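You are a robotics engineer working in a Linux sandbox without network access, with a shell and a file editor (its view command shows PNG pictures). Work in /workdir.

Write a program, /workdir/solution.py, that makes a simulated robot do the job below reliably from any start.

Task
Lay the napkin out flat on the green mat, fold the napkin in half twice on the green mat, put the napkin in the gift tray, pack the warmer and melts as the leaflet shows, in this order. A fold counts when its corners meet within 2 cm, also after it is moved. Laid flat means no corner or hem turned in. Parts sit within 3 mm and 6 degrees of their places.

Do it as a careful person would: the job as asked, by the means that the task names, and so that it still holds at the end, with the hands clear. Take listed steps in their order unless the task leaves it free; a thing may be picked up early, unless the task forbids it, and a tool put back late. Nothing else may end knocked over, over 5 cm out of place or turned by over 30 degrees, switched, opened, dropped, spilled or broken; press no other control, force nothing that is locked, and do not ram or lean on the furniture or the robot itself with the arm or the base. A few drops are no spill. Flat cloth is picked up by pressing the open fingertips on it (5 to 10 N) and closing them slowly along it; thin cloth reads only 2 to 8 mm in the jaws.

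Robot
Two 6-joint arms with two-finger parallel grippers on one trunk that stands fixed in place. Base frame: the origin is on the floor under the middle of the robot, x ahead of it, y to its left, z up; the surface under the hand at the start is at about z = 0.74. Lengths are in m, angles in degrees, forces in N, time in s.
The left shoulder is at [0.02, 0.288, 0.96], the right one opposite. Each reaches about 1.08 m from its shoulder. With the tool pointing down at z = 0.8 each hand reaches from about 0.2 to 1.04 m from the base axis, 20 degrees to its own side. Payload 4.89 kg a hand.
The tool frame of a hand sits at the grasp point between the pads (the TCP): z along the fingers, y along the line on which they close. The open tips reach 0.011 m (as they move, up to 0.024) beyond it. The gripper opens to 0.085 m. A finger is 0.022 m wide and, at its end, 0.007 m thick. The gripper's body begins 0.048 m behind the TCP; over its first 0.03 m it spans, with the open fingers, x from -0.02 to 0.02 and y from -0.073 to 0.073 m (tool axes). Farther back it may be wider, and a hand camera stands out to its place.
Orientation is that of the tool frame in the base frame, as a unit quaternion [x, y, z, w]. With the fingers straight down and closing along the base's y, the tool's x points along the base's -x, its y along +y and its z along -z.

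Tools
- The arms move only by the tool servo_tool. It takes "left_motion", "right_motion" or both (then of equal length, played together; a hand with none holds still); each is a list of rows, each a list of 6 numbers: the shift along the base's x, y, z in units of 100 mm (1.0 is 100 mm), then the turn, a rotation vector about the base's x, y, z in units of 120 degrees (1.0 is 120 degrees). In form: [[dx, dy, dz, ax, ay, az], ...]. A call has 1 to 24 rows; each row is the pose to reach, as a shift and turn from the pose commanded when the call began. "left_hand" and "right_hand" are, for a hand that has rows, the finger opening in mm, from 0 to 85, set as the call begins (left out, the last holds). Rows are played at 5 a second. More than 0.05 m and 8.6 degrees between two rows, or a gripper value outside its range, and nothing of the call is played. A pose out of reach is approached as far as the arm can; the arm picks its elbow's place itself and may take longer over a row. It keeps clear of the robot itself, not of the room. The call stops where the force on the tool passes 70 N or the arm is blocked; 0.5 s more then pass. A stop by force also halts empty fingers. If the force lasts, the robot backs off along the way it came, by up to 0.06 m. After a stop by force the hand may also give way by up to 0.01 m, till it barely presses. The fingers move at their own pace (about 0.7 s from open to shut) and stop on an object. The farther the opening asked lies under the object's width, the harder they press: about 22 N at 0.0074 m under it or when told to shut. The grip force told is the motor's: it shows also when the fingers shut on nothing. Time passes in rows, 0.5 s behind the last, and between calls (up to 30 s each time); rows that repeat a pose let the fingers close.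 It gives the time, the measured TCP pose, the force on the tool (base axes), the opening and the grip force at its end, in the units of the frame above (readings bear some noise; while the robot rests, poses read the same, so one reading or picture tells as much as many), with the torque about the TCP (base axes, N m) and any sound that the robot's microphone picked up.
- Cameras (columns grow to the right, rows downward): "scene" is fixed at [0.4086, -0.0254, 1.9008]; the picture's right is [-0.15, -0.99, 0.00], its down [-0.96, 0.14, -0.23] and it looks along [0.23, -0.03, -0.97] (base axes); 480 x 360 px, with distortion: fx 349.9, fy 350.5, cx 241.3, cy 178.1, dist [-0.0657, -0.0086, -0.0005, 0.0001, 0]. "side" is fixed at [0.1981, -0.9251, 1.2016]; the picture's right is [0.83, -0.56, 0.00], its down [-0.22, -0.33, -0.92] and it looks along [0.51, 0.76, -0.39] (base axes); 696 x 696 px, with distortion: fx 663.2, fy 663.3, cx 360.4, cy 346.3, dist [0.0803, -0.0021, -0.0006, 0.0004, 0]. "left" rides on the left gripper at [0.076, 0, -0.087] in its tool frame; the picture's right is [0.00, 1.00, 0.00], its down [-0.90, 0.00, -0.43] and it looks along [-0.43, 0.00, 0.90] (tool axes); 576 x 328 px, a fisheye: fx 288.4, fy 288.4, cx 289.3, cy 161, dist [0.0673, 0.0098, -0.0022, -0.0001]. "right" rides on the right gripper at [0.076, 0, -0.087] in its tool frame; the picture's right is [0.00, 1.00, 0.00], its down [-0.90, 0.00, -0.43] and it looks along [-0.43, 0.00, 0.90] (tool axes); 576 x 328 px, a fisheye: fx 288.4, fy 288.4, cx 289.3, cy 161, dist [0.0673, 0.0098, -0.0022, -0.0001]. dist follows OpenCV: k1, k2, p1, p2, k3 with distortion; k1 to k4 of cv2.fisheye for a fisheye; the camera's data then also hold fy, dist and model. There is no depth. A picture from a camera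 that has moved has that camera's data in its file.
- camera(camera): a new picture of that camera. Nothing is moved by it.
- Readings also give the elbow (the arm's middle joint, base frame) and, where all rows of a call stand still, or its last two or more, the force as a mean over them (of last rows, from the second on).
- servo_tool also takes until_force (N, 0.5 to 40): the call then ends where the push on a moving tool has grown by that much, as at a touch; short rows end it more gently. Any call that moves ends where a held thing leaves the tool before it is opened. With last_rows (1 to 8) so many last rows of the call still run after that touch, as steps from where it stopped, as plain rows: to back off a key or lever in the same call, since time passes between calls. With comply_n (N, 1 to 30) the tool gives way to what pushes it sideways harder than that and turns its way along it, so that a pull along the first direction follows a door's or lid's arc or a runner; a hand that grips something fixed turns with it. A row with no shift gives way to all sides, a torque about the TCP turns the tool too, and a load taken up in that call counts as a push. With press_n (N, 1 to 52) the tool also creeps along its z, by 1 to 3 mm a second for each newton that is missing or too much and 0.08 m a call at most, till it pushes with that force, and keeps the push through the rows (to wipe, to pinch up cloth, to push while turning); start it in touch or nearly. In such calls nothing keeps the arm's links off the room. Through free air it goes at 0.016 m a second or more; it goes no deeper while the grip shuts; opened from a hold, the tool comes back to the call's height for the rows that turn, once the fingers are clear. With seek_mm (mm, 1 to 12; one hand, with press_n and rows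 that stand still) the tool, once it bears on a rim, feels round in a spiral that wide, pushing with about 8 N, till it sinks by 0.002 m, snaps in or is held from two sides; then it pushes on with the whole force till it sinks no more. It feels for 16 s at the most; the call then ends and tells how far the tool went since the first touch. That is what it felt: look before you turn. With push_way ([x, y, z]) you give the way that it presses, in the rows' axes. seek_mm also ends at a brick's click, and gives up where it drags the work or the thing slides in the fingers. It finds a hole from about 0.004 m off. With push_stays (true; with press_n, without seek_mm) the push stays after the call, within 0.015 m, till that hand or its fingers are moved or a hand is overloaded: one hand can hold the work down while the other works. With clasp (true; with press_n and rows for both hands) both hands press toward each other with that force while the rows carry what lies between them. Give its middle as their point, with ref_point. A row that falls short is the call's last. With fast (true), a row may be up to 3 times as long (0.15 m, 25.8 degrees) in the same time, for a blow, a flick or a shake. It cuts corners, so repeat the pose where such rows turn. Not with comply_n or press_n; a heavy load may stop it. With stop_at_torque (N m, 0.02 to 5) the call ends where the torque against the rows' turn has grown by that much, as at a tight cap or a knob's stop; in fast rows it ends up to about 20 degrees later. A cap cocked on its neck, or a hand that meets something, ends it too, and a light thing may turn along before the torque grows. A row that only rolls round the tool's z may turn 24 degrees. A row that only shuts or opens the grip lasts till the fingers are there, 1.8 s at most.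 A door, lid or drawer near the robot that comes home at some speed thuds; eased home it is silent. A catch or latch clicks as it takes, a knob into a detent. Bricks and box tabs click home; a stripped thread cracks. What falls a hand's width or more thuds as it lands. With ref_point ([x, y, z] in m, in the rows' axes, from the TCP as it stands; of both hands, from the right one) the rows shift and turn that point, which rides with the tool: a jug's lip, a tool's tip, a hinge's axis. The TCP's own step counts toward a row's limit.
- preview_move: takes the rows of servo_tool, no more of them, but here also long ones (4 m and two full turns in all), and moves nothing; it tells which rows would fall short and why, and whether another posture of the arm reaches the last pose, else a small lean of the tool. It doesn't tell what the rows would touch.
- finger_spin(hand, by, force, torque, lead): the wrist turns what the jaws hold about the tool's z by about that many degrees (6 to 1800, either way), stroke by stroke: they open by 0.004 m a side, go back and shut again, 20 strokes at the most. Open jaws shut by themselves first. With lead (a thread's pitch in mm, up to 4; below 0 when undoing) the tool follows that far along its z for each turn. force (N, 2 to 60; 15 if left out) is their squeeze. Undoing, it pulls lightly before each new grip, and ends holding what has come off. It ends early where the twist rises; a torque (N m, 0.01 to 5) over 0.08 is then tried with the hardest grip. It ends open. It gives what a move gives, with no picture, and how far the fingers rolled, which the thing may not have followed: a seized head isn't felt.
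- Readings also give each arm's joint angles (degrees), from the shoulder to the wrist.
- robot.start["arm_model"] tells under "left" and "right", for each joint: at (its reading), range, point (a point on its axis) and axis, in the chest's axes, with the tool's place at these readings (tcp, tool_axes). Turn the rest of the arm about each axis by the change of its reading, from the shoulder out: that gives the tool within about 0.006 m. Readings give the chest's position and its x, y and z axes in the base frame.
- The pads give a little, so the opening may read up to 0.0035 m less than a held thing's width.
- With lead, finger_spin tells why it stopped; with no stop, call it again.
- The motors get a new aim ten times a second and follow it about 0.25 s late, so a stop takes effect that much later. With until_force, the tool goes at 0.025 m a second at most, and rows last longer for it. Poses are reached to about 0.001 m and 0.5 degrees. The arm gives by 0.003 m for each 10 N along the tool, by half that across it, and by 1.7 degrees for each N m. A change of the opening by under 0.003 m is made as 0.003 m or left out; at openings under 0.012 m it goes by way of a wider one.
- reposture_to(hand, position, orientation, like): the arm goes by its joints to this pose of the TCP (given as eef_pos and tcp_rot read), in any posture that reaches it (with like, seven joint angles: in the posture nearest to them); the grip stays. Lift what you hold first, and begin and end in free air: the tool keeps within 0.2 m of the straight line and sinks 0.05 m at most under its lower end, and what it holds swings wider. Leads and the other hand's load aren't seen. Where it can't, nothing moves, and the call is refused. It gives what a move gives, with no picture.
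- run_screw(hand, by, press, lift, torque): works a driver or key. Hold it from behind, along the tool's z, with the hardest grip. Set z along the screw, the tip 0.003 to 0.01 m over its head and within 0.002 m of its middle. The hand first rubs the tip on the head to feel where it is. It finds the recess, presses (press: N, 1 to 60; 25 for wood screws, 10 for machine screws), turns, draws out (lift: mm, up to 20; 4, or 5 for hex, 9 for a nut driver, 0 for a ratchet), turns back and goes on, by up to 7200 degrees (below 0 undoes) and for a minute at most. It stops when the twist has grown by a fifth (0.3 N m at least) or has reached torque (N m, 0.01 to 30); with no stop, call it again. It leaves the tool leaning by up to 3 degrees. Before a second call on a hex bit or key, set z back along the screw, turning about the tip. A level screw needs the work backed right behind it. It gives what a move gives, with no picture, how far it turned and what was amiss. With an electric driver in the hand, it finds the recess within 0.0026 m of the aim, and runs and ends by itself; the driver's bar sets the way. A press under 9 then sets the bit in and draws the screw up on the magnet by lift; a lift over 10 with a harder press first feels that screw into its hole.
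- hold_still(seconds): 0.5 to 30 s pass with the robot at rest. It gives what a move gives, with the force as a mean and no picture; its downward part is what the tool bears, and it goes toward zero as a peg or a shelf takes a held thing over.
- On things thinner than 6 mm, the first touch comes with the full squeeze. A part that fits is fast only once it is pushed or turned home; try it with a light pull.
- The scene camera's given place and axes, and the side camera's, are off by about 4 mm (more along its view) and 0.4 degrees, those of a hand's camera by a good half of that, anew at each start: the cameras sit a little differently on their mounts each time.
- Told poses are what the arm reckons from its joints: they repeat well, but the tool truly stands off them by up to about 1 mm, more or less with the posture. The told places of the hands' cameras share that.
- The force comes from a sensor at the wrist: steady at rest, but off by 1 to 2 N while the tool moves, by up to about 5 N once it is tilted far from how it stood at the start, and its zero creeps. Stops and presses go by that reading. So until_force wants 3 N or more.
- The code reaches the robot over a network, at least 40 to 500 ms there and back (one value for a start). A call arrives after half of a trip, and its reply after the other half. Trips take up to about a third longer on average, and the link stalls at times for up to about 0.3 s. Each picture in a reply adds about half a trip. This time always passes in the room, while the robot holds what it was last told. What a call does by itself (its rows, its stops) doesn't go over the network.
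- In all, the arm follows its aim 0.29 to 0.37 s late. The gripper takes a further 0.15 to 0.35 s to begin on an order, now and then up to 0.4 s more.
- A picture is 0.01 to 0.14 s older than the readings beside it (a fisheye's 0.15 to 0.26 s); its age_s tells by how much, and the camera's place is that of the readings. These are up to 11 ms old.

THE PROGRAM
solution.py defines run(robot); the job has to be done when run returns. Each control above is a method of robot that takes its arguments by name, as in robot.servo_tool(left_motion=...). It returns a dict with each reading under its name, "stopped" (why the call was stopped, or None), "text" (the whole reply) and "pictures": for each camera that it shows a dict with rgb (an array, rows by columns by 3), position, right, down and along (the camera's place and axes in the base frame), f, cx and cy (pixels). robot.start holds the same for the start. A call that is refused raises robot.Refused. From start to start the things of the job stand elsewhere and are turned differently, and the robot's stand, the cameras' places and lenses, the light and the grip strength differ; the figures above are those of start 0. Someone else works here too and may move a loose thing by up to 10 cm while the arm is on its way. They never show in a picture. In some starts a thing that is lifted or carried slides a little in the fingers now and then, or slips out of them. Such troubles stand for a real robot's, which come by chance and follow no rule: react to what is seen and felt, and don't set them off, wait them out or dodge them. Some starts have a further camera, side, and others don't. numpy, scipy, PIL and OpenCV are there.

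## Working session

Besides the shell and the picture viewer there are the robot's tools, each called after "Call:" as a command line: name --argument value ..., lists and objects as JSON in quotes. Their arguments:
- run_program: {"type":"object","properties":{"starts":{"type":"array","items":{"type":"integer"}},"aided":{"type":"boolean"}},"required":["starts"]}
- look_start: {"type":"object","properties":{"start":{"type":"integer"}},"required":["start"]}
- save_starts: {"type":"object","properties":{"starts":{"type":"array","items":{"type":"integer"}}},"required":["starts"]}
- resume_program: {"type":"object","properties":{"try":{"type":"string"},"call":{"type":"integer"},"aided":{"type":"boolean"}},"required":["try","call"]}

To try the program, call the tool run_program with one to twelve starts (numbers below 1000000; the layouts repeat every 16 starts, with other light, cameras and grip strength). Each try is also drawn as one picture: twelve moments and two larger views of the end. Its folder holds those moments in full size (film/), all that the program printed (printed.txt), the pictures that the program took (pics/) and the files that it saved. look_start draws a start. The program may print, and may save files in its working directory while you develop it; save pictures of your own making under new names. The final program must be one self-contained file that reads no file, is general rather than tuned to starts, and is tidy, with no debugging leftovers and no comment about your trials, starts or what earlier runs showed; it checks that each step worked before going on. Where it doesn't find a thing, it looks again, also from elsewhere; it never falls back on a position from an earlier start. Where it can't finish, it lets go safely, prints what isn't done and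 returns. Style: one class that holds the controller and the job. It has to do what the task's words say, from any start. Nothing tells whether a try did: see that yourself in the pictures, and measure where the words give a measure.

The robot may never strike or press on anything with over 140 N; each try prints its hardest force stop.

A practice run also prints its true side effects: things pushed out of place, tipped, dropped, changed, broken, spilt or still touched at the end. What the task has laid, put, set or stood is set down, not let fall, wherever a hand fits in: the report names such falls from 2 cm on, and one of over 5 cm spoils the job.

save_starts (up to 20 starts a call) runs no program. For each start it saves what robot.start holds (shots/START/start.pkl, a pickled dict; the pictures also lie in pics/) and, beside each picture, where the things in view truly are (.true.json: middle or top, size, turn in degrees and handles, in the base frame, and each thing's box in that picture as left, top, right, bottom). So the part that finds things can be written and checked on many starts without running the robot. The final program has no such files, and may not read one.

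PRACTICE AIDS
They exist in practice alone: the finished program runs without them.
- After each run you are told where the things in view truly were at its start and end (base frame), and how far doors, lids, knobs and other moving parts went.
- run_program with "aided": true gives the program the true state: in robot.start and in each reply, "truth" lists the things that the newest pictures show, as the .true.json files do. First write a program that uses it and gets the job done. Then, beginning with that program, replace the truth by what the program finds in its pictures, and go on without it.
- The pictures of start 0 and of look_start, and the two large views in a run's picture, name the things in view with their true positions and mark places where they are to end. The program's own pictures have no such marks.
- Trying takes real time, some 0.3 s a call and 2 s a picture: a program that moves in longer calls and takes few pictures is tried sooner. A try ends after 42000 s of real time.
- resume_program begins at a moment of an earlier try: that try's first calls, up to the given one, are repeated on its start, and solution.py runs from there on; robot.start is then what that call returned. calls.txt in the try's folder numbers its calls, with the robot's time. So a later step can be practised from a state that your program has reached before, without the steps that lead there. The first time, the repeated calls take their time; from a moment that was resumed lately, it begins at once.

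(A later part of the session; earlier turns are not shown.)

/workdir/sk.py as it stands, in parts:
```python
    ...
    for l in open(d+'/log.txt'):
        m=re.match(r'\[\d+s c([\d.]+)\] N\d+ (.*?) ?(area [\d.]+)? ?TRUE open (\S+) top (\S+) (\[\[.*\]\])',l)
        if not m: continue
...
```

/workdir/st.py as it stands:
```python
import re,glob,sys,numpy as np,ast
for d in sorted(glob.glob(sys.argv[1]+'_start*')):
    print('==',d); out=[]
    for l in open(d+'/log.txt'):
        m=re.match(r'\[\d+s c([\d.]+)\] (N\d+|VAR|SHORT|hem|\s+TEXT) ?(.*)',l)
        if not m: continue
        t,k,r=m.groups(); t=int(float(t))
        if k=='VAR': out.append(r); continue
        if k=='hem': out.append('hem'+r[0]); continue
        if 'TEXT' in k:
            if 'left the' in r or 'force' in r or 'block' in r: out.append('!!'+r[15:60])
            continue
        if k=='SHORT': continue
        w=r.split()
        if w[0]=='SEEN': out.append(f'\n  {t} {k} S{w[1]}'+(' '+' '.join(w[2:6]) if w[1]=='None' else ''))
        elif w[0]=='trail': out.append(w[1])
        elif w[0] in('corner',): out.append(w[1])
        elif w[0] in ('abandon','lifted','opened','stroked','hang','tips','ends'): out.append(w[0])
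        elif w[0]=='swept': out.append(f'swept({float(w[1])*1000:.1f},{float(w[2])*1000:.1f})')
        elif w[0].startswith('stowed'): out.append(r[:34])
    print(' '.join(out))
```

```bash
cd /workdir; python3 st.py runs/049 | cut -c1-260; python3 st.py runs/037 | cut -c1-260
```

```text
== runs/049_start76
0 [-90, -77] 0 
  45 N1 SNone 1.5 7.2 2.1 2.7 L=0.363 L=0.436 d=0.293 !!7 (right hand): the held thing left the tool; abandon 
  168 N8 SNone 3.0 3.4 4.9 3.1 L=0.397 L=0.433 d=0.298 hang 
  281 N15 SNone 5.6 5.6 4.3 2.9 L=0.450 d=0.295 !!8 (right hand): the held thing left the tool; abandon 
  361 N20 SNone 0.8 1.4 4.2 3.1 L=0.423 d=0.263 hang
== runs/049_start77
0 [0, 0] 0 
  44 N1 SNone 8.1 2.6 8.3 4.0 L=0.413 d=0.275 hang 
  126 N6 SNone 1.3 0.2 0.5 0.2 hem1 hang 
  171 N8 S0 tips hang 
  197 N11 SNone 1.7 0.3 0.2 0.7 L=0.330 L=0.453 d=0.306 hang 
  312 N18 SNone 0.9 0.2 0.2 0.2 hem2 hang 
  347 N20 S0 tips hang 
  372 N23 S1 ends swept(4.1,4.1) lifted hang ends ends opened 
  407 N34 S2 ends swept(3.1,2.4) stowed [204. 218.] 0.130  TRUE ope !!15 (right hand): the force on the tool change
== runs/049_start78
15 [-86, -71] 0 
  47 N1 SNone 4.5 7.1 1.4 1.6 L=0.409 d=0.283 hang 
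  136 N6 SNone 1.1 0.4 0.3 1.7 hem0 hang 
  185 N8 SNone 1.3 0.4 3.4 1.8 hem0 hang 
  240 N10 SNone 0.9 0.0 1.5 2.4 hem0 hang 
  273 N12 SNone 0.5 0.8 0.3 1.2 hem1 abandon 
  312 N14 SNone 0.3 0.3 0.2 0.3 hem2 hang 
  370 N16 SNone 0.4 0.6 1.1 0.1 L=0.445 d=0.285 hang
== runs/049_start79
15 [0, 0] 0 
  49 N1 SNone 3.8 1.9 1.4 3.8 L=0.342 L=0.425 d=0.284 abandon 
  167 N8 SNone 0.8 1.1 5.4 4.3 L=0.361 L=0.435 d=0.301 hang 
  292 N15 S0 tips hang 
  321 N18 S1 ends swept(6.7,2.2) lifted hang ends ends opened 
  358 N29 SNone 2.0 0.9 0.4 0.3 L=0.321 L=0.404
== runs/049_start80
30 [-81, -65] 0 
  55 N1 SNone 5.5 2.9 5.9 6.0 L=0.320 L=0.460 d=0.299 hang !!1 (right hand): the held thing left the tool; abandon 
  203 N9 SNone 1.8 1.2 3.8 4.9 L=0.420 d=0.266 hang 
  314 N14 SNone 1.0 0.3 0.4 0.6 hem0 hang 
  360 N16 SNone 1.4 0.3 0.4 0.8 hem0 hang 
  393 N18 SNone 0.4 0.5 0.5 0.7 hem0 hang 
  444 N20 SNone 0.6 0.5 0.3 0.6 hem3 hang
== runs/049_start81
30 [0, 0] 0 
  50 N1 SNone 0.7 5.9 2.2 2.2 L=0.341 L=0.441 d=0.284 hang 
  173 N8 SNone 0.2 0.3 0.2 1.5 hem0 hang 
  210 N10 SNone 0.2 2.0 1.2 1.5 hem3 !!3 (left hand): the held thing left the tool;  abandon 
  248 N12 SNone 1.1 8.2 5.2 4.9 L=0.386 L=0.431 d=0.280 hang 
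  392 N19 SNone 0.3 1.5 0.2 0.7 hem3 hang 
  445 N21 SNone 2.1 0.4 0.4 0.1 hem1
== runs/049_start82
0 [-90, -77] 1 
  47 N1 SNone 4.2 5.8 2.0 8.3 L=0.400 L=0.418 d=0.259 hang 
  171 N8 SNone 0.5 0.2 1.5 0.2 hem0 hang 
  205 N10 SNone 0.3 0.4 1.5 0.3 hem3 hang 
  241 N12 SNone 0.1 0.1 0.1 1.1 hem0 hang 
  272 N14 SNone 0.1 0.3 0.1 1.5 hem1 hang 
  310 N16 S0 tips hang 
  339 N20 SNone 1.5 0.4 0.2 1.7 L=0.326 L=0.338 L=0.322
== runs/049_start83
0 [0, 0] 1 
  46 N1 SNone 3.7 2.0 1.6 2.6 L=0.300 L=0.409 d=0.287 hang 
  180 N8 S0 tips hang 
  210 N12 S1 ends swept(2.0,2.0) lifted hang ends ends opened 
  249 N24 S2 ends swept(6.8,3.2) stowed [174. 182.] 0.096  TRUE ope
== runs/049_start84
15 [-86, -71] 1 
  53 N1 SNone 5.2 1.5 5.0 4.7 L=0.371 L=0.407 d=0.299 hang 
  182 N8 SNone 1.1 0.3 0.9 0.3 hem0 hang 
  214 N10 SNone 1.0 0.1 1.0 0.2 hem1 hang 
  253 N12 SNone 0.2 1.4 0.4 1.1 hem1 hang 
  291 N14 SNone 1.3 0.3 1.2 0.2 hem0 hang 
  331 N16 SNone 1.0 0.2 1.3 0.3 hem0 abandon 
  341 N18 SNone 1.0 0.2 1.3 0.4 L=0.444 d=0.294 hang 
  440 N23 SNone 0.4 1.0 0.4 1.3 hem0 hang 
  473 N25 SNone 0.2 0.5 0.2 1.1 hem1
== runs/049_start85
15 [0, 0] 1 
  45 N1 SNone 3.3 5.1 1.8 1.6 L=0.395 L=0.416 d=0.297 hang 
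  169 N8 S0 tips hang 
  201 N12 S1 ends swept(3.6,10.9) lifted hang ends ends opened 
  239 N24 S2 ends swept(7.5,6.5) stowed [196. 169.] 0.107  TRUE ope
== runs/049_start86
30 [-81, -65] 1 
  59 N1 SNone 2.1 7.7 1.6 2.4 L=0.329 L=0.442 d=0.304 hang 
  198 N8 S0 tips hang 
  232 N12 S1 ends swept(2.0,3.5) lifted hang ends ends opened 
  288 N24 SNone 2.2 1.2 0.6 1.3 L=0.330 L=0.319 L=0.318 L=0.332 abandon 
  451 N34 SNone 1.3 5.4 4.2 3.6
== runs/049_start87
30 [0, 0] 1 
  47 N1 SNone 3.9 1.9 1.5 4.0 L=0.397 L=0.406 d=0.266 hang 
  156 N8 SNone 0.8 0.2 0.4 0.2 hem2 hang 
  210 N10 S0 tips hang 
  242 N14 S1 ends swept(3.2,4.8) lifted hang ends ends opened 
  285 N26 S2 ends swept(6.4,0.0) abandon 
  318 N30 S2 ends swept(7.6,0.0) abandon 
  352 N34 S2 ends swept(8.8,0.0) abandon 
  385 N38 S2 ends swept(6.0,0.0) abandon 
  418 N42 SNone 1.2 0.3 1.3 0.3 L=0.330 L=0.385
== runs/037_start64
0.033 0.056 
  47 N1 SNone 5.3 2.9 6.2 6.6 L=0.327 L=0.438 d=0.303 hang 
  162 N8 SNone 5.6 1.7 2.8 5.6 L=0.444 d=0.296 hang 
  244 N13 SNone 5.6 5.6 5.6 4.8 L=0.435 d=0.273 hang 
  346 N18 SNone 0.3 0.7 1.4 0.3 hem0 hang 
  376 N20 S0 tips hang 
  408 N23 S1 ends abandon 
  417 N26 S1 ends abandon 
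  427 N29 S1 ends swept(3.6,2.8) lifted ends ends opened stroked 
  459 N37 S2 ends swept(5.9,3.6)
== runs/037_start65
0.044 0.056 
  53 N1 SNone 0.8 6.0 2.2 2.2 L=0.324 L=0.426 d=0.299 hang 
  191 N8 S0 tips hang 
  222 N11 S1 ends swept(2.3,2.3) lifted ends ends opened stroked 
  258 N19 S2 ends swept(10.4,3.2) stowed [190. 187.] 0.099  TRUE ope !!11 (right hand): the force on the tool change !!11 (right hand): the force on the tool change !!12 (right hand): the force on the tool change !!12 (right hand): the force on the tool change
== runs/037_start66
0.033 0.076 
  48 N1 SNone 3.3 7.4 4.3 6.0 L=0.375 L=0.424 d=0.304 hang 
  170 N8 S0 tips hang 
  198 N11 S1 ends swept(2.9,2.1) lifted ends ends opened stroked 
  230 N19 S2 ends swept(4.4,9.6) stowed [169. 182.] 0.105  TRUE ope !!12 (right hand): the force on the tool change !!12 (right hand): the force on the tool change !!11 (right hand): the force on the tool change !!9 (right hand): the force on the tool changed 
== runs/037_start67
0.044 0.076 
  46 N1 SNone 3.1 2.0 1.3 2.6 L=0.358 L=0.399 L=0.409 d=0.270 hang 
  195 N10 SNone 0.7 0.3 0.3 0.5 hem0 hang 
  224 N12 SNone 0.6 0.4 0.2 0.5 hem0 hang 
  257 N14 SNone 0.6 0.4 0.3 0.5 hem1 abandon 
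  295 N16 SNone 0.6 0.3 0.2 0.4 hem3 abandon 
  333 N18 SNone 0.5 0.2 0.2 0.2 L=0.398 !!10 (left hand): the held thing left the tool; abandon 
  403 N23 SNone 5.6 5.6 2.8 4.8 L=0.281 L=0.441 d=0.272 !!4 (right hand): the held thing left the tool; abandon
== runs/037_start68
0.033 0.056 
  53 N1 SNone 4.6 1.4 5.9 3.9 L=0.342 L=0.404 d=0.300 hang 
  193 N8 SNone 1.0 0.1 0.5 0.8 hem1 !!12 (left hand): the held thing left the tool; abandon !!17 (right hand): the arm was blocked; the com 
  230 N10 SNone 2.1 2.9 4.8 4.3 L=0.414 d=0.271 hang 
  329 N15 SNone 0.7 1.1 0.3 0.6 hem1 !!11 (right hand): the held thing left the tool abandon 
  365 N17 SNone 4.6 8.9 5.6 5.6 L=0.414 d=0.265 hang 
  480 N22 SNone 0.5 0.7 0.4 0.3 hem0
== runs/037_start69
0.044 0.056 
  62 N1 SNone 3.3 5.2 1.7 1.6 L=0.381 abandon 
  131 N6 SNone 1.6 2.2 2.5 5.6 L=0.414 d=0.292 hang 
  235 N11 S0 tips hang 
  268 N14 S1 ends swept(2.7,3.2) lifted ends ends opened stroked 
  318 N22 S2 ends swept(4.0,7.2) stowed [161. 175.] 0.098  TRUE ope !!12 (right hand): the force on the tool change !!11 (right hand): the force on the tool change !!11 (right hand): the force on the tool change !!11 (right hand): the force on the tool change 
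== runs/037_start70
0.033 0.076 
  47 N1 SNone 2.0 6.0 1.7 2.5 L=0.338 L=0.435 d=0.297 hang 
  160 N8 S0 tips hang 
  187 N11 S1 ends swept(2.3,3.2) lifted ends ends opened stroked 
  219 N19 S2 ends swept(6.7,8.7) stowed [176. 163.] 0.098  TRUE ope !!12 (right hand): the force on the tool change !!12 (right hand): the force on the tool change !!11 (right hand): the force on the tool change !!9 (right hand): the force on the tool changed 
== runs/037_start71
0.044 0.076 
  48 N1 SNone 3.9 2.0 0.8 4.1 L=0.404 d=0.270 hang 
  134 N6 SNone 1.2 0.4 0.6 1.9 hem1 hang 
  190 N8 S0 tips hang 
  219 N11 S1 ends swept(2.4,3.2) lifted ends ends opened stroked 
  253 N19 S2 ends swept(7.7,9.9) stowed [182. 168.] 0.107  TRUE ope !!8 (right hand): the force on the tool changed !!9 (right hand): the force on the tool changed !!12 (right hand): the force on the tool change !!12 (right hand): the force on the tool change 
== runs/037_start72
0.033 0.056 
  50 N1 SNone 1.7 1.0 1.4 2.2 L=0.410 d=0.254 hang 
  144 N6 SNone 0.8 0.4 0.1 0.4 hem1 hang 
  198 N8 S0 tips hang 
  222 N11 S1 ends swept(2.7,8.7) lifted ends ends opened stroked 
  258 N19 S2 ends swept(9.1,8.4) stowed [169. 178.] 0.096  TRUE ope !!11 (right hand): the force on the tool change !!11 (right hand): the force on the tool change !!12 (right hand): the force on the tool change !!11 (right hand): the force on the tool change 
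== runs/037_start73
0.044 0.056 
  50 N1 SNone 6.1 16.3 2.6 3.2 L=0.352 L=0.411 d=0.297 hang 
  176 N8 S0 tips hang 
  206 N11 S1 ends swept(2.7,3.6) lifted ends ends opened stroked 
  242 N19 S2 ends swept(8.8,7.1) stowed [181. 180.] 0.107  TRUE ope !!12 (right hand): the force on the tool change !!11 (right hand): the force on the tool change !!11 (right hand): the force on the tool change !!11 (right hand): the force on the tool change 
== runs/037_start74
0.033 0.076 
  46 N1 SNone 7.6 3.9 2.5 2.6 L=0.412 d=0.280 hang 
  122 N6 SNone 1.1 0.6 0.4 0.2 hem2 abandon 
  162 N8 SNone 0.9 0.4 0.2 0.6 hem1 hang 
  190 N10 SNone 0.2 0.3 0.5 1.3 hem0 hang 
  234 N12 SNone 0.1 0.4 0.6 1.0 hem3 hang 
  268 N14 S0 tips hang 
  293 N17 S1 ends swept(3.3,2.6) lifted ends ends opened stroked 
  322 N25 S2 ends swept(11.6,7.9) stowed [172. 186.] 0.107  TRUE ope !!11 (right hand): the force on the tool change !!11 (right hand): the force on the tool change !!12 (right hand): the force on the tool change !!11 (right hand): the force on the tool change
== runs/037_start75
0.044 0.076 
  50 N1 SNone 5.4 2.5 2.7 1.8 L=0.393 L=0.408 d=0.294 hang 
  173 N8 S0 tips hang 
  204 N11 S1 ends swept(2.4,2.4) lifted ends ends opened stroked 
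  236 N19 S2 ends swept(9.6,9.2) stowed [157. 181.] 0.106  TRUE ope !!12 (right hand): the force on the tool change !!12 (right hand): the force on the tool change !!6 (right hand): the held thing left the tool; !!11 (right hand): the force on the tool change 
```

```bash
cd /workdir; for r in 018 019 020 021; do echo == $r; grep -hE "\] N[0-9]+ " runs/${r}_*/log.txt | sed 's/^\[[0-9]*s //; s/TRUE open//; s/, /,/g' | cut -c1-170; done; cat src/run10.py
```

```text
== 018
c112.4] N1 fold1 area 0.0576  0.5 top 0.753 [[-188,52,4],[144,52,1],[142,59,1],[-188,56,5]]
c125.1] N2 scooped   0.46 top 0.76 [[-159,51,5],[146,52,1],[145,59,1],[-159,54,9]]
c127.5] N3 lifted   0.42 top 0.814 [[-129,52,59],[146,52,1],[145,59,1],[-129,55,63]]
c130.9] N4 hang   0.06 top 1.092 [[-157,50,338],[-154,46,24],[-146,54,29],[-158,53,342]]
c134.9] N5 laid   0.39 top 0.858 [[143,50,103],[-112,42,2],[-104,51,1],[143,54,107]]
c137.6] N6 tail area 0.0109  0.25 top 0.843 [[-37,51,88],[-113,42,2],[-104,51,1],[-37,54,92]]
c137.6] N7 tail area 0.0176  0.25 top 0.843 [[-37,51,88],[-113,42,2],[-104,51,1],[-37,54,92]]
c140.4] N8 down   0.25 top 0.77 [[-86,42,15],[-112,43,2],[-103,51,1],[-86,45,20]]
c144.3] N9 released   0.25 top 0.759 [[-109,40,12],[-112,43,1],[-103,51,1],[-108,45,14]]
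c148.5] N10 fold2 area 0.0297  0.25 top 0.759 [[-109,40,12],[-112,43,1],[-103,51,1],[-108,45,14]]
c160.1] N11 scooped   0.23 top 0.77 [[-80,33,23],[-80,43,2],[-99,47,1],[-83,43,30]]
c162.5] N12 lifted   0.24 top 0.823 [[-39,34,75],[-46,39,49],[-93,50,1],[-41,43,83]]
c167.5] N13 hang   0.16 top 0.977 [[17,-286,230],[10,-280,203],[-2,-205,1],[16,-276,237]]
c171.3] N14 in   0.3 top 0.799 [[-161,-286,52],[-165,-281,23],[-5,-211,4],[-162,-277,59]]
c179.1] N15 end   0.33 top 0.794 [[-187,-282,26],[-175,-280,19],[-6,-210,5],[-187,-275,27]]
== 019
c112.4] N1 fold1 area 0.0576  0.5 top 0.753 [[-188,52,4],[144,52,1],[142,59,1],[-188,56,5]]
c124.1] N2 scooped   0.46 top 0.766 [[-168,47,1],[140,55,1],[138,62,1],[-169,48,14]]
c126.5] N3 lifted   0.41 top 0.822 [[-130,50,56],[140,55,1],[137,63,1],[-136,49,70]]
c129.8] N4 hang   0.41 top 0.822 [[-130,50,56],[140,55,1],[137,63,1],[-136,49,70]]
c135.6] N5 tail area 0.0180  0.27 top 0.847 [[-37,51,82],[-118,39,1],[-93,77,1],[-49,49,94]]
c135.6] N6 tail area 0.0207  0.27 top 0.847 [[-37,51,82],[-118,39,1],[-93,77,1],[-49,49,94]]
c138.7] N7 down   0.27 top 0.779 [[-71,73,14],[-119,38,1],[-94,77,1],[-83,72,26]]
c142.4] N8 released   0.27 top 0.765 [[-83,74,2],[-119,38,1],[-94,77,1],[-91,77,4]]
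c146.8] N9 fold2 area 0.0316  0.27 top 0.765 [[-83,74,2],[-119,38,1],[-94,77,1],[-91,77,4]]
c155.9] N10 scooped   0.25 top 0.765 [[-84,81,3],[-123,41,1],[-98,80,1],[-89,82,5]]
c159.1] N11 hang   0.07 top 0.958 [[-58,53,66],[-62,18,31],[-57,68,49],[-65,63,69]]
c160.5] N12 taut 1.6 0.1334   0.07 top 0.96 [[-61,53,68],[-65,17,33],[-59,67,51],[-69,64,71]]
c167.7] N13 in   0.25 top 0.795 [[-179,-282,20],[-212,-315,19],[-194,-269,19],[-179,-272,25]]
c174.7] N14 end   0.28 top 0.781 [[-179,-282,20],[-212,-315,19],[-194,-269,19],[-178,-272,24]]
== 020
c112.4] N1 fold1 area 0.0576  0.5 top 0.753 [[-188,52,4],[144,52,1],[142,59,1],[-188,56,5]]
c123.6] N2 scooped   0.46 top 0.758 [[-160,53,2],[145,52,1],[143,59,1],[-161,54,5]]
c126.3] N3 lifted   0.41 top 0.812 [[-120,52,57],[145,52,1],[143,59,1],[-121,53,58]]
c129.7] N4 tail area 0.0116  0.26 top 0.829 [[62,53,75],[145,52,1],[143,59,1],[61,54,76]]
c129.7] N5 tail area 0.0152  0.26 top 0.829 [[62,53,75],[145,52,1],[143,59,1],[61,54,76]]
c133.2] N6 down   0.24 top 0.767 [[118,57,13],[147,51,1],[145,57,4],[119,56,15]]
c135.4] N7 opened   0.24 top 0.768 [[123,60,27],[146,52,1],[145,59,1],[123,60,28]]
c138.5] N8 released   0.25 top 0.759 [[139,64,16],[147,52,1],[145,59,1],[140,64,15]]
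c143.0] N9 fold2 area 0.0279  0.25 top 0.759 [[139,64,16],[147,52,1],[145,59,1],[140,64,15]]
c154.9] N10 nose 56   0.24 top 0.761 [[141,67,15],[144,54,1],[143,60,1],[145,65,13]]
c157.1] N11 nose 34   0.24 top 0.773 [[142,67,29],[143,57,1],[141,61,2],[140,64,7]]
c163.3] N12 nose 0   0.21 top 0.779 [[153,54,34],[139,54,1],[141,56,6],[138,54,14]]
c165.6] N13 lifted   0.18 top 0.842 [[123,25,100],[109,26,67],[111,28,72],[108,25,80]]
c170.4] N14 hang   0.11 top 1.051 [[-73,-262,311],[-75,-249,277],[-75,-249,283],[-81,-254,288]]
c171.8] N15 half   0.11 top 1.051 [[-73,-262,311],[-75,-249,277],[-75,-249,283],[-80,-254,288]]
c175.6] N16 in   0.13 top 0.81 [[-19,-276,61],[-34,-275,26],[-32,-273,31],[-35,-275,39]]
c184.1] N17 end   0.14 top 0.809 [[-4,-269,33],[-36,-279,19],[-31,-273,19],[-29,-273,20]]
== 021
c122.9] N1 fold1 area 0.0576  0.51 top 0.752 [[-179,55,4],[154,51,1],[153,58,1],[-179,60,5]]
c135.1] N2 scooped   0.44 top 0.77 [[-143,41,12],[145,53,1],[140,63,1],[-142,44,18]]
c137.9] N3 lifted   0.38 top 0.825 [[-104,42,66],[145,53,1],[140,63,1],[-103,45,73]]
c141.3] N4 tail area 0.0123  0.23 top 0.842 [[80,41,85],[145,53,1],[140,63,1],[83,44,90]]
c141.3] N5 tail area 0.0143  0.23 top 0.842 [[80,41,85],[145,53,1],[140,63,1],[83,44,91]]
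c144.1] N6 down   0.23 top 0.842 [[80,41,85],[145,53,1],[140,63,1],[83,44,91]]
c145.8] N7 opened   0.23 top 0.784 [[107,48,28],[146,59,1],[140,67,1],[112,48,37]]
c148.8] N8 released   0.26 top 0.777 [[135,59,19],[145,62,1],[138,70,1],[166,68,14]]
c153.3] N9 fold2 area 0.0300  0.26 top 0.777 [[135,59,19],[145,62,1],[138,70,1],[166,68,14]]
c163.0] N10 half   0.23 top 0.776 [[124,58,19],[141,65,2],[139,69,3],[149,65,13]]
c165.7] N11 scooped   0.2 top 0.778 [[117,53,21],[123,54,0],[124,61,0],[124,60,13]]
c168.1] N12 lifted   0.18 top 0.829 [[85,53,71],[96,56,51],[99,60,51],[93,60,65]]
c173.8] N13 hang   0.09 top 0.966 [[-250,-282,208],[-239,-281,187],[-235,-277,187],[-241,-277,202]]
c177.5] N14 in   0.21 top 0.805 [[-79,-281,49],[-83,-279,27],[-84,-272,26],[-74,-276,38]]
c179.6] N15 opened   0.24 top 0.796 [[-89,-282,44],[-78,-279,19],[-76,-274,20],[-61,-276,34]]
c186.4] N16 end   0.25 top 0.786 [[-80,-281,45],[-78,-279,19],[-76,-274,19],[-54,-274,31]]
def run(robot):
    c=Dev(robot)
    c.mat=np.array([0.648,0.148]); Y={'left':-90,'right':90}; P=(0,20); DEEP=0.034
    L=['left']; s=c.on_mat(0.115,0.03)
    c.go({'left':[c.aim('left',s,TABLE+u,-90,(0,0),TIP) for u in (0.05,0.005)]},grip={'left':0}); c.bear_down(L,3)
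    c.call('servo_tool',left_motion=[[0.05,0,0,0,0,0],[0.11,0,0,0,0,0]],press_n=3)
    cloth=c.survey(); c.note('fold1',cloth); K=np.array([k['tip'] for k in c.corners(cloth)])
    u=unit(heading(K[1]-K[0]))
    scoop(c,K[0]+0.031*u,K[1]-0.02*u,heading(u)+90,DEEP+0.004,0.008,3,P,Y,5)
    F,span,line=c.grip_middle(),c.span(),heading(u); inset=(c.grip_point('left')[:2]-K[0])@u
    at=lambda x,up,lean=0: pair(c,F+(x,0),up,line,span,P,(lean,0))
    c.carry([at(0.01,0.025),at(0.04,0.06)],0.12); c.shots(); c.note('lifted')
    if min(c.width(h) for h in HANDS)<0.0005: return
    c.carry([at(0.09,0.1),at(0.15,0.11),at(0.22,0.075,-15)],0.14)
    tips={}
    for h,way in (('left',45),('right',-45)):
        cl=c.see_cloth(c.look(h)); o=cl['outline']; tips[h]=o[np.argmax(o@unit(way))]; c.note('tail',cl,[tips[h]])
    c.w('tips',[np.round((t-c.mat)*1000).tolist() for t in tips.values()])
    line=heading(tips['right']-tips['left']); G=tips['left']+(inset+span/2+0.005)*unit(line)-0.026*unit(line+90)
    to=lambda x,up,lean: pair(c,G+(x,0),up,line,span,P,(lean,0))
    c.carry([to(-0.015,0.035,-20),to(0,0.011,-20)],0.1); c.note('down')
    c.stay(HANDS,grip=24); c.shots(); c.note('opened')
    c.carry([to(0.015,0.012,-10),to(0.04,0.011,0),to(0.045,0.06,0)],0.08); c.shots(); c.note('released')
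    cloth=c.survey(); c.note('fold2',cloth); K=np.array([k['tip'] for k in c.corners(cloth)])
    c.w('K',np.round((K-c.mat)*1000).tolist())
    u=unit(heading(K[2]-K[3])); P=(0,14)
    scoop2(c,K[3]+0.019*u,K[2]-0.024*u,heading(u)-90,0.056,0.008,3.2,P,Y,5)
    start,span,line=c.grip_middle(),c.span(),heading(u); bay=c.on_mat(-0.113,-0.355)
    at=lambda o,al,up,ln=-90,lean=0: pair(c,o+(al,0),up,ln,span,P,(lean,0))
    c.carry([at(start,-0.01,0.025,line),at(start,-0.03,0.06,line)],0.12); c.shots(); c.note('lifted')
    c.carry([at(start,-0.07,0.14),at(start,-0.08,0.19),at(bay,-0.135,0.19)],0.16); c.note('hang',side=True)
    c.carry([at(bay,-0.135,0.145),at(bay,-0.06,0.115),at(bay,0.0,0.065,lean=-15),at(bay,0.028,0.032,lean=-25)],0.12); c.note('in',side=True)
    c.stay(HANDS,grip=30); c.note('opened',side=True)
    c.carry([at(bay,0.05,0.05,lean=-20),at(bay,0.08,0.09)],0.1); c.shots()
    c.go({'left':c.park('left'),'right':c.aim('right',c.on_mat(-0.16,-0.355),0.98)},grip={'right':85}); c.look('right'); c.note('end',side=True)
```

```bash
cd /workdir; python3 fq.py runs/034 | grep -vE "^   sw " | cut -c1-150; python3 fq.py runs/033 | grep -E "==|f1|f2" | cut -c1-150; for r in 030 038; do echo == $r; grep -hE "\] N[0-9]+ " runs/${r}_*/log.txt | sed 's/^\[[0-9]*s //; s/TRUE open//; s/, /,/g' | cut -c1-150; done
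```

```text
== start52  0.012 0.019 0.06
  flat 0.95 (156,-155,5)(117,147,1)(-193,154,8)(-172,-171,11) [304, 310, 325, 328]
  f1 (145,13,9)(123,1,10)(-196,1,17)(-188,16,2) 25 22
== start53  0.02 0.019 0.06
  flat 0.97 (123,-142,7)(123,187,1)(-210,186,1)(-202,-147,3) [329, 333, 333, 325]
  f1 (146,10,1)(144,16,6)(-189,23,3)(-188,19,2) 8 4
  f2 (143,17,1)(141,22,2)(140,17,19)(123,16,12) 23/20
   swep 19/13    swun 24/18    land 23/18    unpl 23/17    stow 23/17 
   swep 38/14    swun 41/22    land 41/22    unpl 40/28    stow 40/31 
   swep 69/59    swun 74/61    land 75/59    unpl 52/45    stow 52/45 
   swep 45/36    swun 50/42    land 43/37    unpl 45/39    stow 43/38 
   swep 42/38    swun 43/39    land 42/37    unpl 41/36    stow 41/36 
   swep 26/25 == start54  0.012 0.033 0.06
  flat 0.95 (129,-150,1)(121,171,11)(-208,174,12)(-197,-149,4) [321, 329, 323, 326]
  flat 0.97 (149,-169,1)(150,159,3)(-180,148,9)(-178,-183,6) [328, 330, 331, 327]
  f1 (141,13,1)(146,19,3)(-183,18,11)(-191,18,1) 8 12
  f1 (135,14,1)(136,24,4)(-186,8,19)(-186,13,1) 10 18
  f2 (137,8,1)(138,18,1)(129,17,3)(133,22,7) 16/15
   swep 13/11    swun 19/17    land 18/16    unpl 19/17    stow 19/17 
   swep 20/18    swun 25/19    land 25/19    unpl 20/19    stow 20/19 
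== start55  0.02 0.033 0.06
  flat 0.95 (132,-130,1)(115,201,8)(-208,170,1)(-200,-151,4) [331, 324, 321, 332]
  f1 (143,48,1)(144,52,7)(-186,48,6)(-191,45,3) 7 6
  f1 (142,40,1)(142,44,7)(-188,47,9)(-184,38,7) 7 10
  f1 (135,30,1)(135,34,7)(-180,48,13)(-177,41,1) 7 14
== start56  0.012 0.019 0.05
  flat 0.95 (126,-149,1)(128,185,6)(-202,183,2)(-198,-139,19) [334, 330, 322, 324]
  f1 (139,46,2)(139,52,7)(-193,53,7)(-196,44,1) 7 11
  f1 (134,51,3)(135,56,7)(-180,42,1)(-171,35,1) 6 11
  f2 (139,46,1)(140,50,3)(148,43,24)(122,41,18) 27/26
   swep 30/29    swun 32/30    land 33/30    unpl 32/29    stow 32/29 
   swep 32/6    swep 29/8    swun 29/8    land 30/9    unpl 31/30    stow 31/30 
   swep 32/31    swep 32/31    swep 40/31    swep 38/11 == start57  0.02 0.019 0.05
  flat 0.96 (153,-163,10)(152,152,1)(-158,181,11)(-172,-142,1) [315, 311, 323, 325]
  flat 0.97 (161,-164,2)(146,159,11)(-180,142,1)(-171,-183,10) [323, 326, 325, 332]
  f1 (133,16,1)(134,21,10)(-194,12,1)(-202,11,1) 10 8
  f2 (136,18,1)(137,23,6)(135,13,17)(111,13,25) 35/28
   swep 43/36    swun 54/48    land 55/50    unpl 55/49    stow 55/49 
   swep 43/40    swun 43/43    land 45/44 == start58  0.012 0.033 0.05
  flat 0.94 (101,-136,1)(124,180,1)(-203,177,1)(-210,-149,11) [316, 327, 326, 311]
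  f1 (126,45,12)(153,33,1)(-176,52,4)(-195,48,1) 31 19
  f2 (123,36,2)(152,26,1)(137,50,4)(139,49,8) 31/31
   swep 31/31    swun 32/32    land 32/32    unpl 33/32    stow 33/32 
   swep 14/12    swun 15/14    land 16/15    unpl 21/20    stow 21/20 
   swep 31/25    swun 28/22    land 28/22    unpl 32/31    stow 32/31 
   swep 30/30    swep 30/30    swun 34/34    land 34/34    unpl 34/34    stow 33/33 
== start59  0.02 0.033 0.05
== start60  0.012 0.019 0.06
  flat 0.96 (152,-145,1)(138,184,1)(-188,178,1)(-170,-156,5) [329, 326, 334, 322]
  f1 (146,11,1)(137,19,1)(-188,22,1)(-185,19,1) 12 4
  f2 (142,9,1)(133,17,1)(146,21,8)(134,12,14) 16/15
   swep 16/14    swun 17/15    land 17/15    unpl 17/13    stow 17/13 
   swep 16/13    swep 34/4    swun 43/10    land 43/9    unpl 19/14    stow 17/15 
   swep 14/14    swun 15/14    land 15/14    unpl 15/15    stow 15/15 
   swep 16/16    swun 15/15    land 15/15 == start61  0.02 0.019 0.06
== start62  0.012 0.033 0.06
  flat 0.99 (147,-154,18)(146,170,3)(-188,162,1)(-178,-173,1) [324, 334, 335, 325]
  f1 (141,18,1)(143,22,6)(-193,25,1)(-192,23,1) 6 2
  f2 (138,16,1)(138,19,2)(137,18,9)(132,17,16) 16/6
   swep 20/12    swun 24/18    land 24/18    unpl 23/17    stow 23/17 
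   swep 18/18    swep 45/16    swun 43/12    land 43/12    unpl 39/23    stow 39/23 
   swep 31/24    swun 28/24    land 28/25    unpl 29/25    stow 29/25 
   swep 30/26 == start63  0.02 0.033 0.06
  flat 0.98 (152,-174,1)(149,155,12)(-182,145,1)(-181,-183,1) [329, 331, 328, 333]
  f1 (138,50,3)(141,49,16)(-190,51,2)(-200,46,3) 13 11
  f2 (130,54,1)(133,55,9)(141,45,4)(137,44,11) 16/14
   swep 17/15    swun 19/17    land 19/17    unpl 18/16    stow 19/16 
   swep 22/15    swun 28/16    land 28/16    unpl 21/19    stow 21/19 
   swep 65/52    swun 78/63    land 78/60    unpl 60/49    stow 57/45 
== start32  two False steps [] iron True
  f1 (156,28,1)(145,42,1)(-187,52,10)(-173,46,6) 17 15
  f2 (160,29,1)(144,47,1)(149,48,14)(137,32,8) 26/24
== start33  two True steps [] iron True
  f1 (138,49,1)(128,43,2)(-192,52,4)(-195,49,5) 11 4
  f2 (143,44,1)(144,39,1)(142,32,13)(137,40,12) 17/12
== start34  two False steps [0.033, 0.023, 0.013] iron True
== start35  two True steps [0.033, 0.023, 0.013] iron True
  f1 (136,19,1)(160,13,3)(-172,50,8)(-179,48,8) 24 7
  f2 (139,24,1)(162,21,2)(157,35,4)(152,27,6) 23/23
== start36  two False steps [] iron False
  f1 (140,17,1)(141,23,1)(-193,17,1)(-194,13,1) 6 4
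  f2 (151,12,1)(151,17,1)(144,11,5)(145,8,14) 17/11
== start37  two True steps [] iron False
== start38  two False steps [0.033, 0.023, 0.013] iron False
  f1 (146,9,1)(137,19,1)(-192,22,10)(-184,16,2) 13 12
  f2 (144,11,1)(135,22,1)(145,21,6)(130,15,16) 21/16
== start39  two True steps [0.033, 0.023, 0.013] iron False
  f1 (142,43,6)(131,46,14)(-196,52,6)(-191,47,1) 13 8
== start40  two False steps [] iron True
  f1 (146,42,3)(143,48,8)(-186,48,10)(-187,49,7) 8 3
  f2 (142,33,1)(139,37,6)(134,37,9)(123,30,5) 20/19
== start43  two True steps [0.033, 0.023, 0.013] iron True
== start45  two True steps [] iron False
  f1 (151,17,2)(134,21,9)(-198,9,4)(-176,31,1) 18 31
  f2 (150,25,1)(135,29,6)(111,-6,8)(114,8,15) 50/50
== start46  two False steps [0.033, 0.023, 0.013] iron False
  f1 (110,-32,1)(153,10,1)(-181,19,2)(-180,12,2) 60 7
  f2 (129,-38,0)(157,15,1)(141,3,20)(129,-12,23) 60/60
== 030
c112.4] N1 fold1 area 0.0576  0.5 top 0.753 [[-188,52,4],[144,52,1],[142,59,1],[-188,56,5]]
c124.2] N2 scooped   0.45 top 0.757 [[-156,45,11],[143,48,1],[142,55,1],[-156,42,15]]
c127.8] N3 tail area 0.0108  0.25 top 0.825 [[64,45,80],[143,48,1],[142,55,1],[65,42,84]]
c127.8] N4 tail area 0.0085  0.25 top 0.826 [[64,45,80],[143,48,1],[142,55,1],[65,42,84]]
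c130.5] N5 down   0.24 top 0.766 [[113,46,20],[146,50,1],[144,57,2],[114,43,24]]
c132.9] N6 opened   0.25 top 0.774 [[124,48,30],[145,50,1],[144,57,1],[131,46,31]]
c135.4] N7 brushed   0.25 top 0.763 [[161,48,11],[149,49,1],[147,56,1],[156,53,2]]
c137.7] N8 lifted off   0.26 top 0.757 [[158,50,10],[149,49,1],[147,56,1],[155,54,3]]
c144.1] N9 pressed   0.26 top 0.757 [[159,50,6],[149,49,0],[147,56,1],[161,56,1]]
c145.9] N10 ironed   0.26 top 0.757 [[158,51,10],[149,49,1],[147,56,1],[158,55,2]]
c150.3] N11 fold2 area 0.0286  0.26 top 0.757 [[158,51,10],[149,49,1],[147,56,1],[158,55,2]]
c159.8] N12 scooped   0.23 top 0.763 [[163,49,10],[154,48,1],[152,55,1],[163,53,3]]
c165.3] N13 hang   0.06 top 0.951 [[18,-278,59],[-2,-281,42],[9,-267,53],[9,-286,45]]
c169.6] N14 in   0.24 top 0.784 [[-26,-282,31],[-21,-279,19],[-28,-269,19],[-17,-288,23]]
c175.9] N15 end   0.26 top 0.781 [[-25,-282,31],[-21,-279,19],[-28,-269,19],[-17,-288,23]]
== 038
c187.8] N1 SEEN 1 area 0.0572  0.51 top 0.752 [[150,14,2],[-187,21,1],[-193,23,4],[138,21,1]]
c191.4] N2 tips [[-192,23],[148,11],[-197,-137],[153,-139]]   0.51 top 0.752 [[150,14,2],[-187,21,1],[-193,23,4],[138,21,1]]
c197.1] N3 pinched 0.0023   0.48 top 0.754 [[150,-3,2],[-185,5,1],[-192,6,4],[138,2,1]]
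c199.2] N4 tent [ 0. 11.] area 0.0299  0.41 top 0.83 [[144,-27,2],[-175,-14,1],[-182,-14,3],[135,-19,1]]
c201.4] N5 astride   0.41 top 0.83 [[142,-27,2],[-174,-14,1],[-182,-14,2],[133,-19,1]]
c204.1] N6 gripped 0.0029   0.36 top 0.83 [[130,-20,2],[-152,-4,1],[-157,-1,3],[119,-13,1]]
c207.2] N7 up   0.07 top 0.958 [[-4,19,45],[-30,29,60],[-51,31,61],[-3,7,57]]
c209.7] N8 hang 2.5   0.07 top 0.958 [[-198,20,45],[-223,30,60],[-245,32,61],[-201,7,57]]
c213.1] N9 laid   0.23 top 0.78 [[-140,26,1],[-125,35,1],[-131,38,5],[-118,12,0]]
c214.8] N10 opened   0.24 top 0.776 [[-143,26,1],[-129,35,1],[-135,38,5],[-120,13,0]]
c216.6] N11 clear   0.26 top 0.758 [[-143,26,1],[-129,35,1],[-135,37,5],[-120,13,0]]
```

```bash
cd /workdir; cat > fq2.py <<'E'
import re,glob,sys,numpy as np,ast
for d in sorted(glob.glob(sys.argv[1]+'_*')):
    L=open(d+'/log.txt').read().split('\n'); order=None; done=0; out=[]
    for l in L:
        m=re.match(r'\[\d+s c([\d.]+)\] N(\d+) (.*?) ?(area [\d.]+)? ?TRUE open (\S+) top (\S+) (\[\[.*\]\])',l)
        if not m: continue
        t=m.group(3); C=np.array(ast.literal_eval(m.group(7)))
        f=lambda C:''.join('(%d,%d,%d)'%tuple(c) for c in C)
        if t.startswith('SEEN 0'):
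            i=np.argsort(C[:,0]); n=i[:2][np.argsort(C[i[:2],1])]; fa=i[2:][np.argsort(C[i[2:],1])]; order=[fa[0],fa[1],n[1],n[0]]; done=0
        elif order is not None and not done and t.startswith(('SEEN 1','swept','opened','stroked','SEEN 2','ends','brushed','down')):
            out.append(f'  N{m.group(2)} {t[:20] if not t.startswith("ends") else "ends "+str(np.round(ast.literal_eval(t[5:])[2:]).astype(int).tolist()) if "None" not in t else t[:5]:32s} '+f(C[order]))
            done=t.startswith('SEEN 2')
    if out: print('==',d[-7:],L[0].split('VAR')[-1]); print('\n'.join(out))
E
python3 fq2.py runs/037 | grep -v "SEEN 1"
```

```text
== start64  0.033 0.056
  N24 ends                             (148,44,1)(141,51,1)(-188,51,7)(-186,42,1)
  N27 ends                             (148,44,1)(141,51,1)(-188,51,7)(-186,42,1)
  N30 ends [[-186, 45], [-187, -111]]  (148,44,1)(141,51,1)(-188,51,7)(-186,42,1)
  N31 swept 0.0036 0.0028              (144,38,2)(137,44,1)(-156,24,21)(-152,30,15)
  N33 ends [[142, 43], [141, -118]]    (147,37,2)(140,43,2)(55,19,95)(61,25,89)
  N34 ends [[145, 41], [139, -118]]    (147,37,2)(140,43,2)(85,22,53)(91,28,48)
  N35 opened                           (158,29,3)(152,36,2)(121,14,46)(109,30,24)
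  N36 stroked                          (158,30,0)(152,38,0)(175,25,9)(147,39,2)
  N37 SEEN 2 0.1 0.2 1.3 0             (158,30,1)(152,37,1)(176,26,9)(146,39,10)
== start65  0.044 0.056
  N12 ends [[-189, 52], [-190, -110]]  (148,37,1)(140,50,4)(-192,49,7)(-186,49,1)
  N13 swept 0.0023 0.0023              (147,38,1)(139,50,3)(-167,36,9)(-161,38,3)
  N15 ends [[145, 52], [146, -114]]    (147,37,1)(139,50,3)(46,32,83)(51,32,77)
  N16 ends [[146, 50], [144, -113]]    (147,38,1)(140,50,3)(81,38,43)(87,38,37)
  N17 opened                           (148,37,1)(140,50,3)(115,40,26)(119,39,17)
  N18 stroked                          (147,40,0)(139,51,1)(153,44,13)(141,43,2)
  N19 SEEN 2 0.5 0.3 0.8 1             (147,40,1)(140,51,2)(151,41,21)(138,43,12)
== start66  0.033 0.076
  N12 ends [[-192, 52], [-190, -110]]  (143,46,1)(142,53,1)(-194,53,3)(-191,48,1)
  N13 swept 0.0029 0.0021              (137,47,1)(133,57,1)(-157,39,6)(-157,35,1)
  N15 ends [[134, 59], [140, -105]]    (137,47,1)(133,57,1)(56,35,80)(56,31,75)
  N16 ends [[137, 57], [138, -107]]    (137,47,1)(133,57,1)(83,44,41)(83,40,36)
  N17 opened                           (130,46,1)(126,56,1)(109,46,26)(113,36,22)
  N18 stroked                          (131,46,0)(126,56,1)(144,47,12)(134,39,1)
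  N19 SEEN 2 0.7 0.2 0.8 1             (131,46,1)(126,56,2)(144,47,14)(133,41,8)
== start69  0.044 0.056
  N15 ends [[-200, 9], [-194, -149]]   (134,16,1)(133,23,3)(-193,12,7)(-200,10,5)
  N16 swept 0.0027 0.0032              (131,15,1)(129,23,3)(-177,4,15)(-183,1,9)
  N18 ends [[129, 23], [140, -138]]    (131,15,1)(129,23,3)(36,11,90)(33,12,78)
  N19 ends [[129, 23], [140, -137]]    (131,15,1)(129,23,3)(66,12,50)(63,14,38)
  N20 opened                           (131,16,1)(129,24,5)(103,20,29)(101,15,31)
  N21 stroked                          (132,17,0)(129,24,1)(131,26,3)(131,22,4)
  N22 SEEN 2 0.4 0.3 1.0 0             (131,17,1)(129,24,1)(128,25,16)(130,21,16)
== start70  0.033 0.076
  N12 ends [[-192, 22], [-191, -140]]  (150,14,2)(138,21,1)(-193,23,4)(-187,21,1)
  N13 swept 0.0023 0.0032              (145,19,2)(133,26,1)(-159,7,23)(-165,12,1)
  N15 ends [[143, 24], [140, -138]]    (145,19,2)(133,26,1)(63,-1,97)(58,-1,65)
  N16 ends [[143, 24], [140, -136]]    (146,19,2)(133,26,1)(90,10,56)(86,10,24)
  N17 opened                           (138,26,2)(127,31,1)(131,22,22)(79,5,8)
  N18 stroked                          (139,26,0)(127,31,1)(149,20,2)(128,23,8)
  N19 SEEN 2 0.3 0.3 1.2 1             (139,26,1)(127,31,2)(149,21,3)(128,21,17)
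== start71  0.044 0.076
  N12 ends [[-194, 54], [-198, -109]]  (143,41,7)(139,52,6)(-194,54,4)(-189,51,1)
  N13 swept 0.0024 0.0032              (138,39,7)(133,51,6)(-174,48,14)(-169,40,1)
  N15 ends [[135, 50], [134, -109]]    (138,39,7)(133,51,6)(50,46,87)(54,38,76)
  N16 ends [[135, 48], [134, -109]]    (138,39,7)(133,50,6)(74,47,47)(78,39,36)
  N17 opened                           (135,40,6)(131,49,1)(111,46,28)(109,36,23)
  N18 stroked                          (135,39,0)(132,51,1)(148,46,2)(108,37,5)
  N19 SEEN 2 0.5 0.4 0.9 0             (135,40,3)(131,51,1)(148,46,4)(118,36,22)
== start72  0.033 0.056
  N12 ends [[-192, 52], [-197, -110]]  (139,42,1)(141,49,7)(-194,52,3)(-195,45,1)
  N13 swept 0.0027 0.0087              (137,44,1)(139,51,7)(-154,39,40)(-158,31,11)
  N15 ends [[139, 50], [137, -110]]    (138,43,1)(141,50,8)(68,35,115)(63,26,86)
  N16 ends [[141, 50], [137, -109]]    (140,43,1)(142,49,8)(92,39,75)(87,30,46)
  N17 opened                           (149,38,1)(152,45,7)(125,42,36)(113,34,18)
  N18 stroked                          (150,39,0)(152,46,1)(155,42,4)(139,30,15)
  N19 SEEN 2 0.5 0.2 0.3 0             (150,39,1)(152,46,1)(155,42,5)(136,31,18)
== start73  0.044 0.056
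  N12 ends [[-193, 21], [-192, -139]]  (147,15,1)(137,21,1)(-195,22,10)(-189,19,2)
  N13 swept 0.0027 0.0036              (143,9,1)(133,15,1)(-172,2,9)(-171,6,1)
  N15 ends [[137, 19], [140, -145]]    (143,9,1)(133,15,1)(40,2,84)(43,6,74)
  N16 ends [[139, 17], [138, -145]]    (143,9,1)(133,15,1)(75,4,44)(78,9,34)
  N17 opened                           (133,14,1)(122,19,1)(112,1,29)(115,9,21)
  N18 stroked                          (132,14,0)(122,19,1)(152,6,1)(136,13,1)
  N19 SEEN 2 0.3 0.4 0.3 1             (132,14,1)(122,20,1)(152,6,5)(134,14,13)
== start74  0.033 0.076
  N18 ends [[-190, 52], [-193, -108]]  (139,51,1)(139,53,1)(-189,49,18)(-193,48,3)
  N19 swept 0.0033 0.0026              (133,49,1)(133,51,1)(-170,37,18)(-164,44,0)
  N21 ends [[131, 48], [136, -114]]    (131,48,1)(131,50,1)(41,34,93)(45,40,73)
  N22 ends [[130, 46], [135, -116]]    (131,48,1)(131,49,1)(66,34,53)(70,39,33)
  N23 opened                           (145,40,1)(145,41,3)(73,37,25)(78,39,8)
  N24 stroked                          (145,40,0)(145,41,1)(165,26,4)(155,25,17)
  N25 SEEN 2 0.1 0.3 0.6 0             (145,40,1)(145,41,2)(164,28,5)(156,23,17)
== start75  0.044 0.076
  N12 ends [[-190, 49], [-192, -109]]  (113,5,1)(140,52,13)(-194,51,3)(-191,48,1)
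  N13 swept 0.0024 0.0024              (108,3,1)(132,47,16)(-181,24,12)(-158,31,9)
  N15 ends [[137, 43], [138, -119]]    (108,3,1)(133,46,16)(41,24,90)(64,28,83)
  N16 ends [[136, 43], [138, -119]]    (108,3,1)(133,45,17)(64,24,51)(85,25,44)
  N17 opened                           (108,11,1)(135,46,5)(96,27,32)(99,24,17)
  N18 stroked                          (108,12,1)(134,48,2)(161,37,9)(146,31,5)
  N19 SEEN 2 0.3 0.2 0.8 0             (108,12,1)(135,48,2)(161,36,11)(147,31,11)
```

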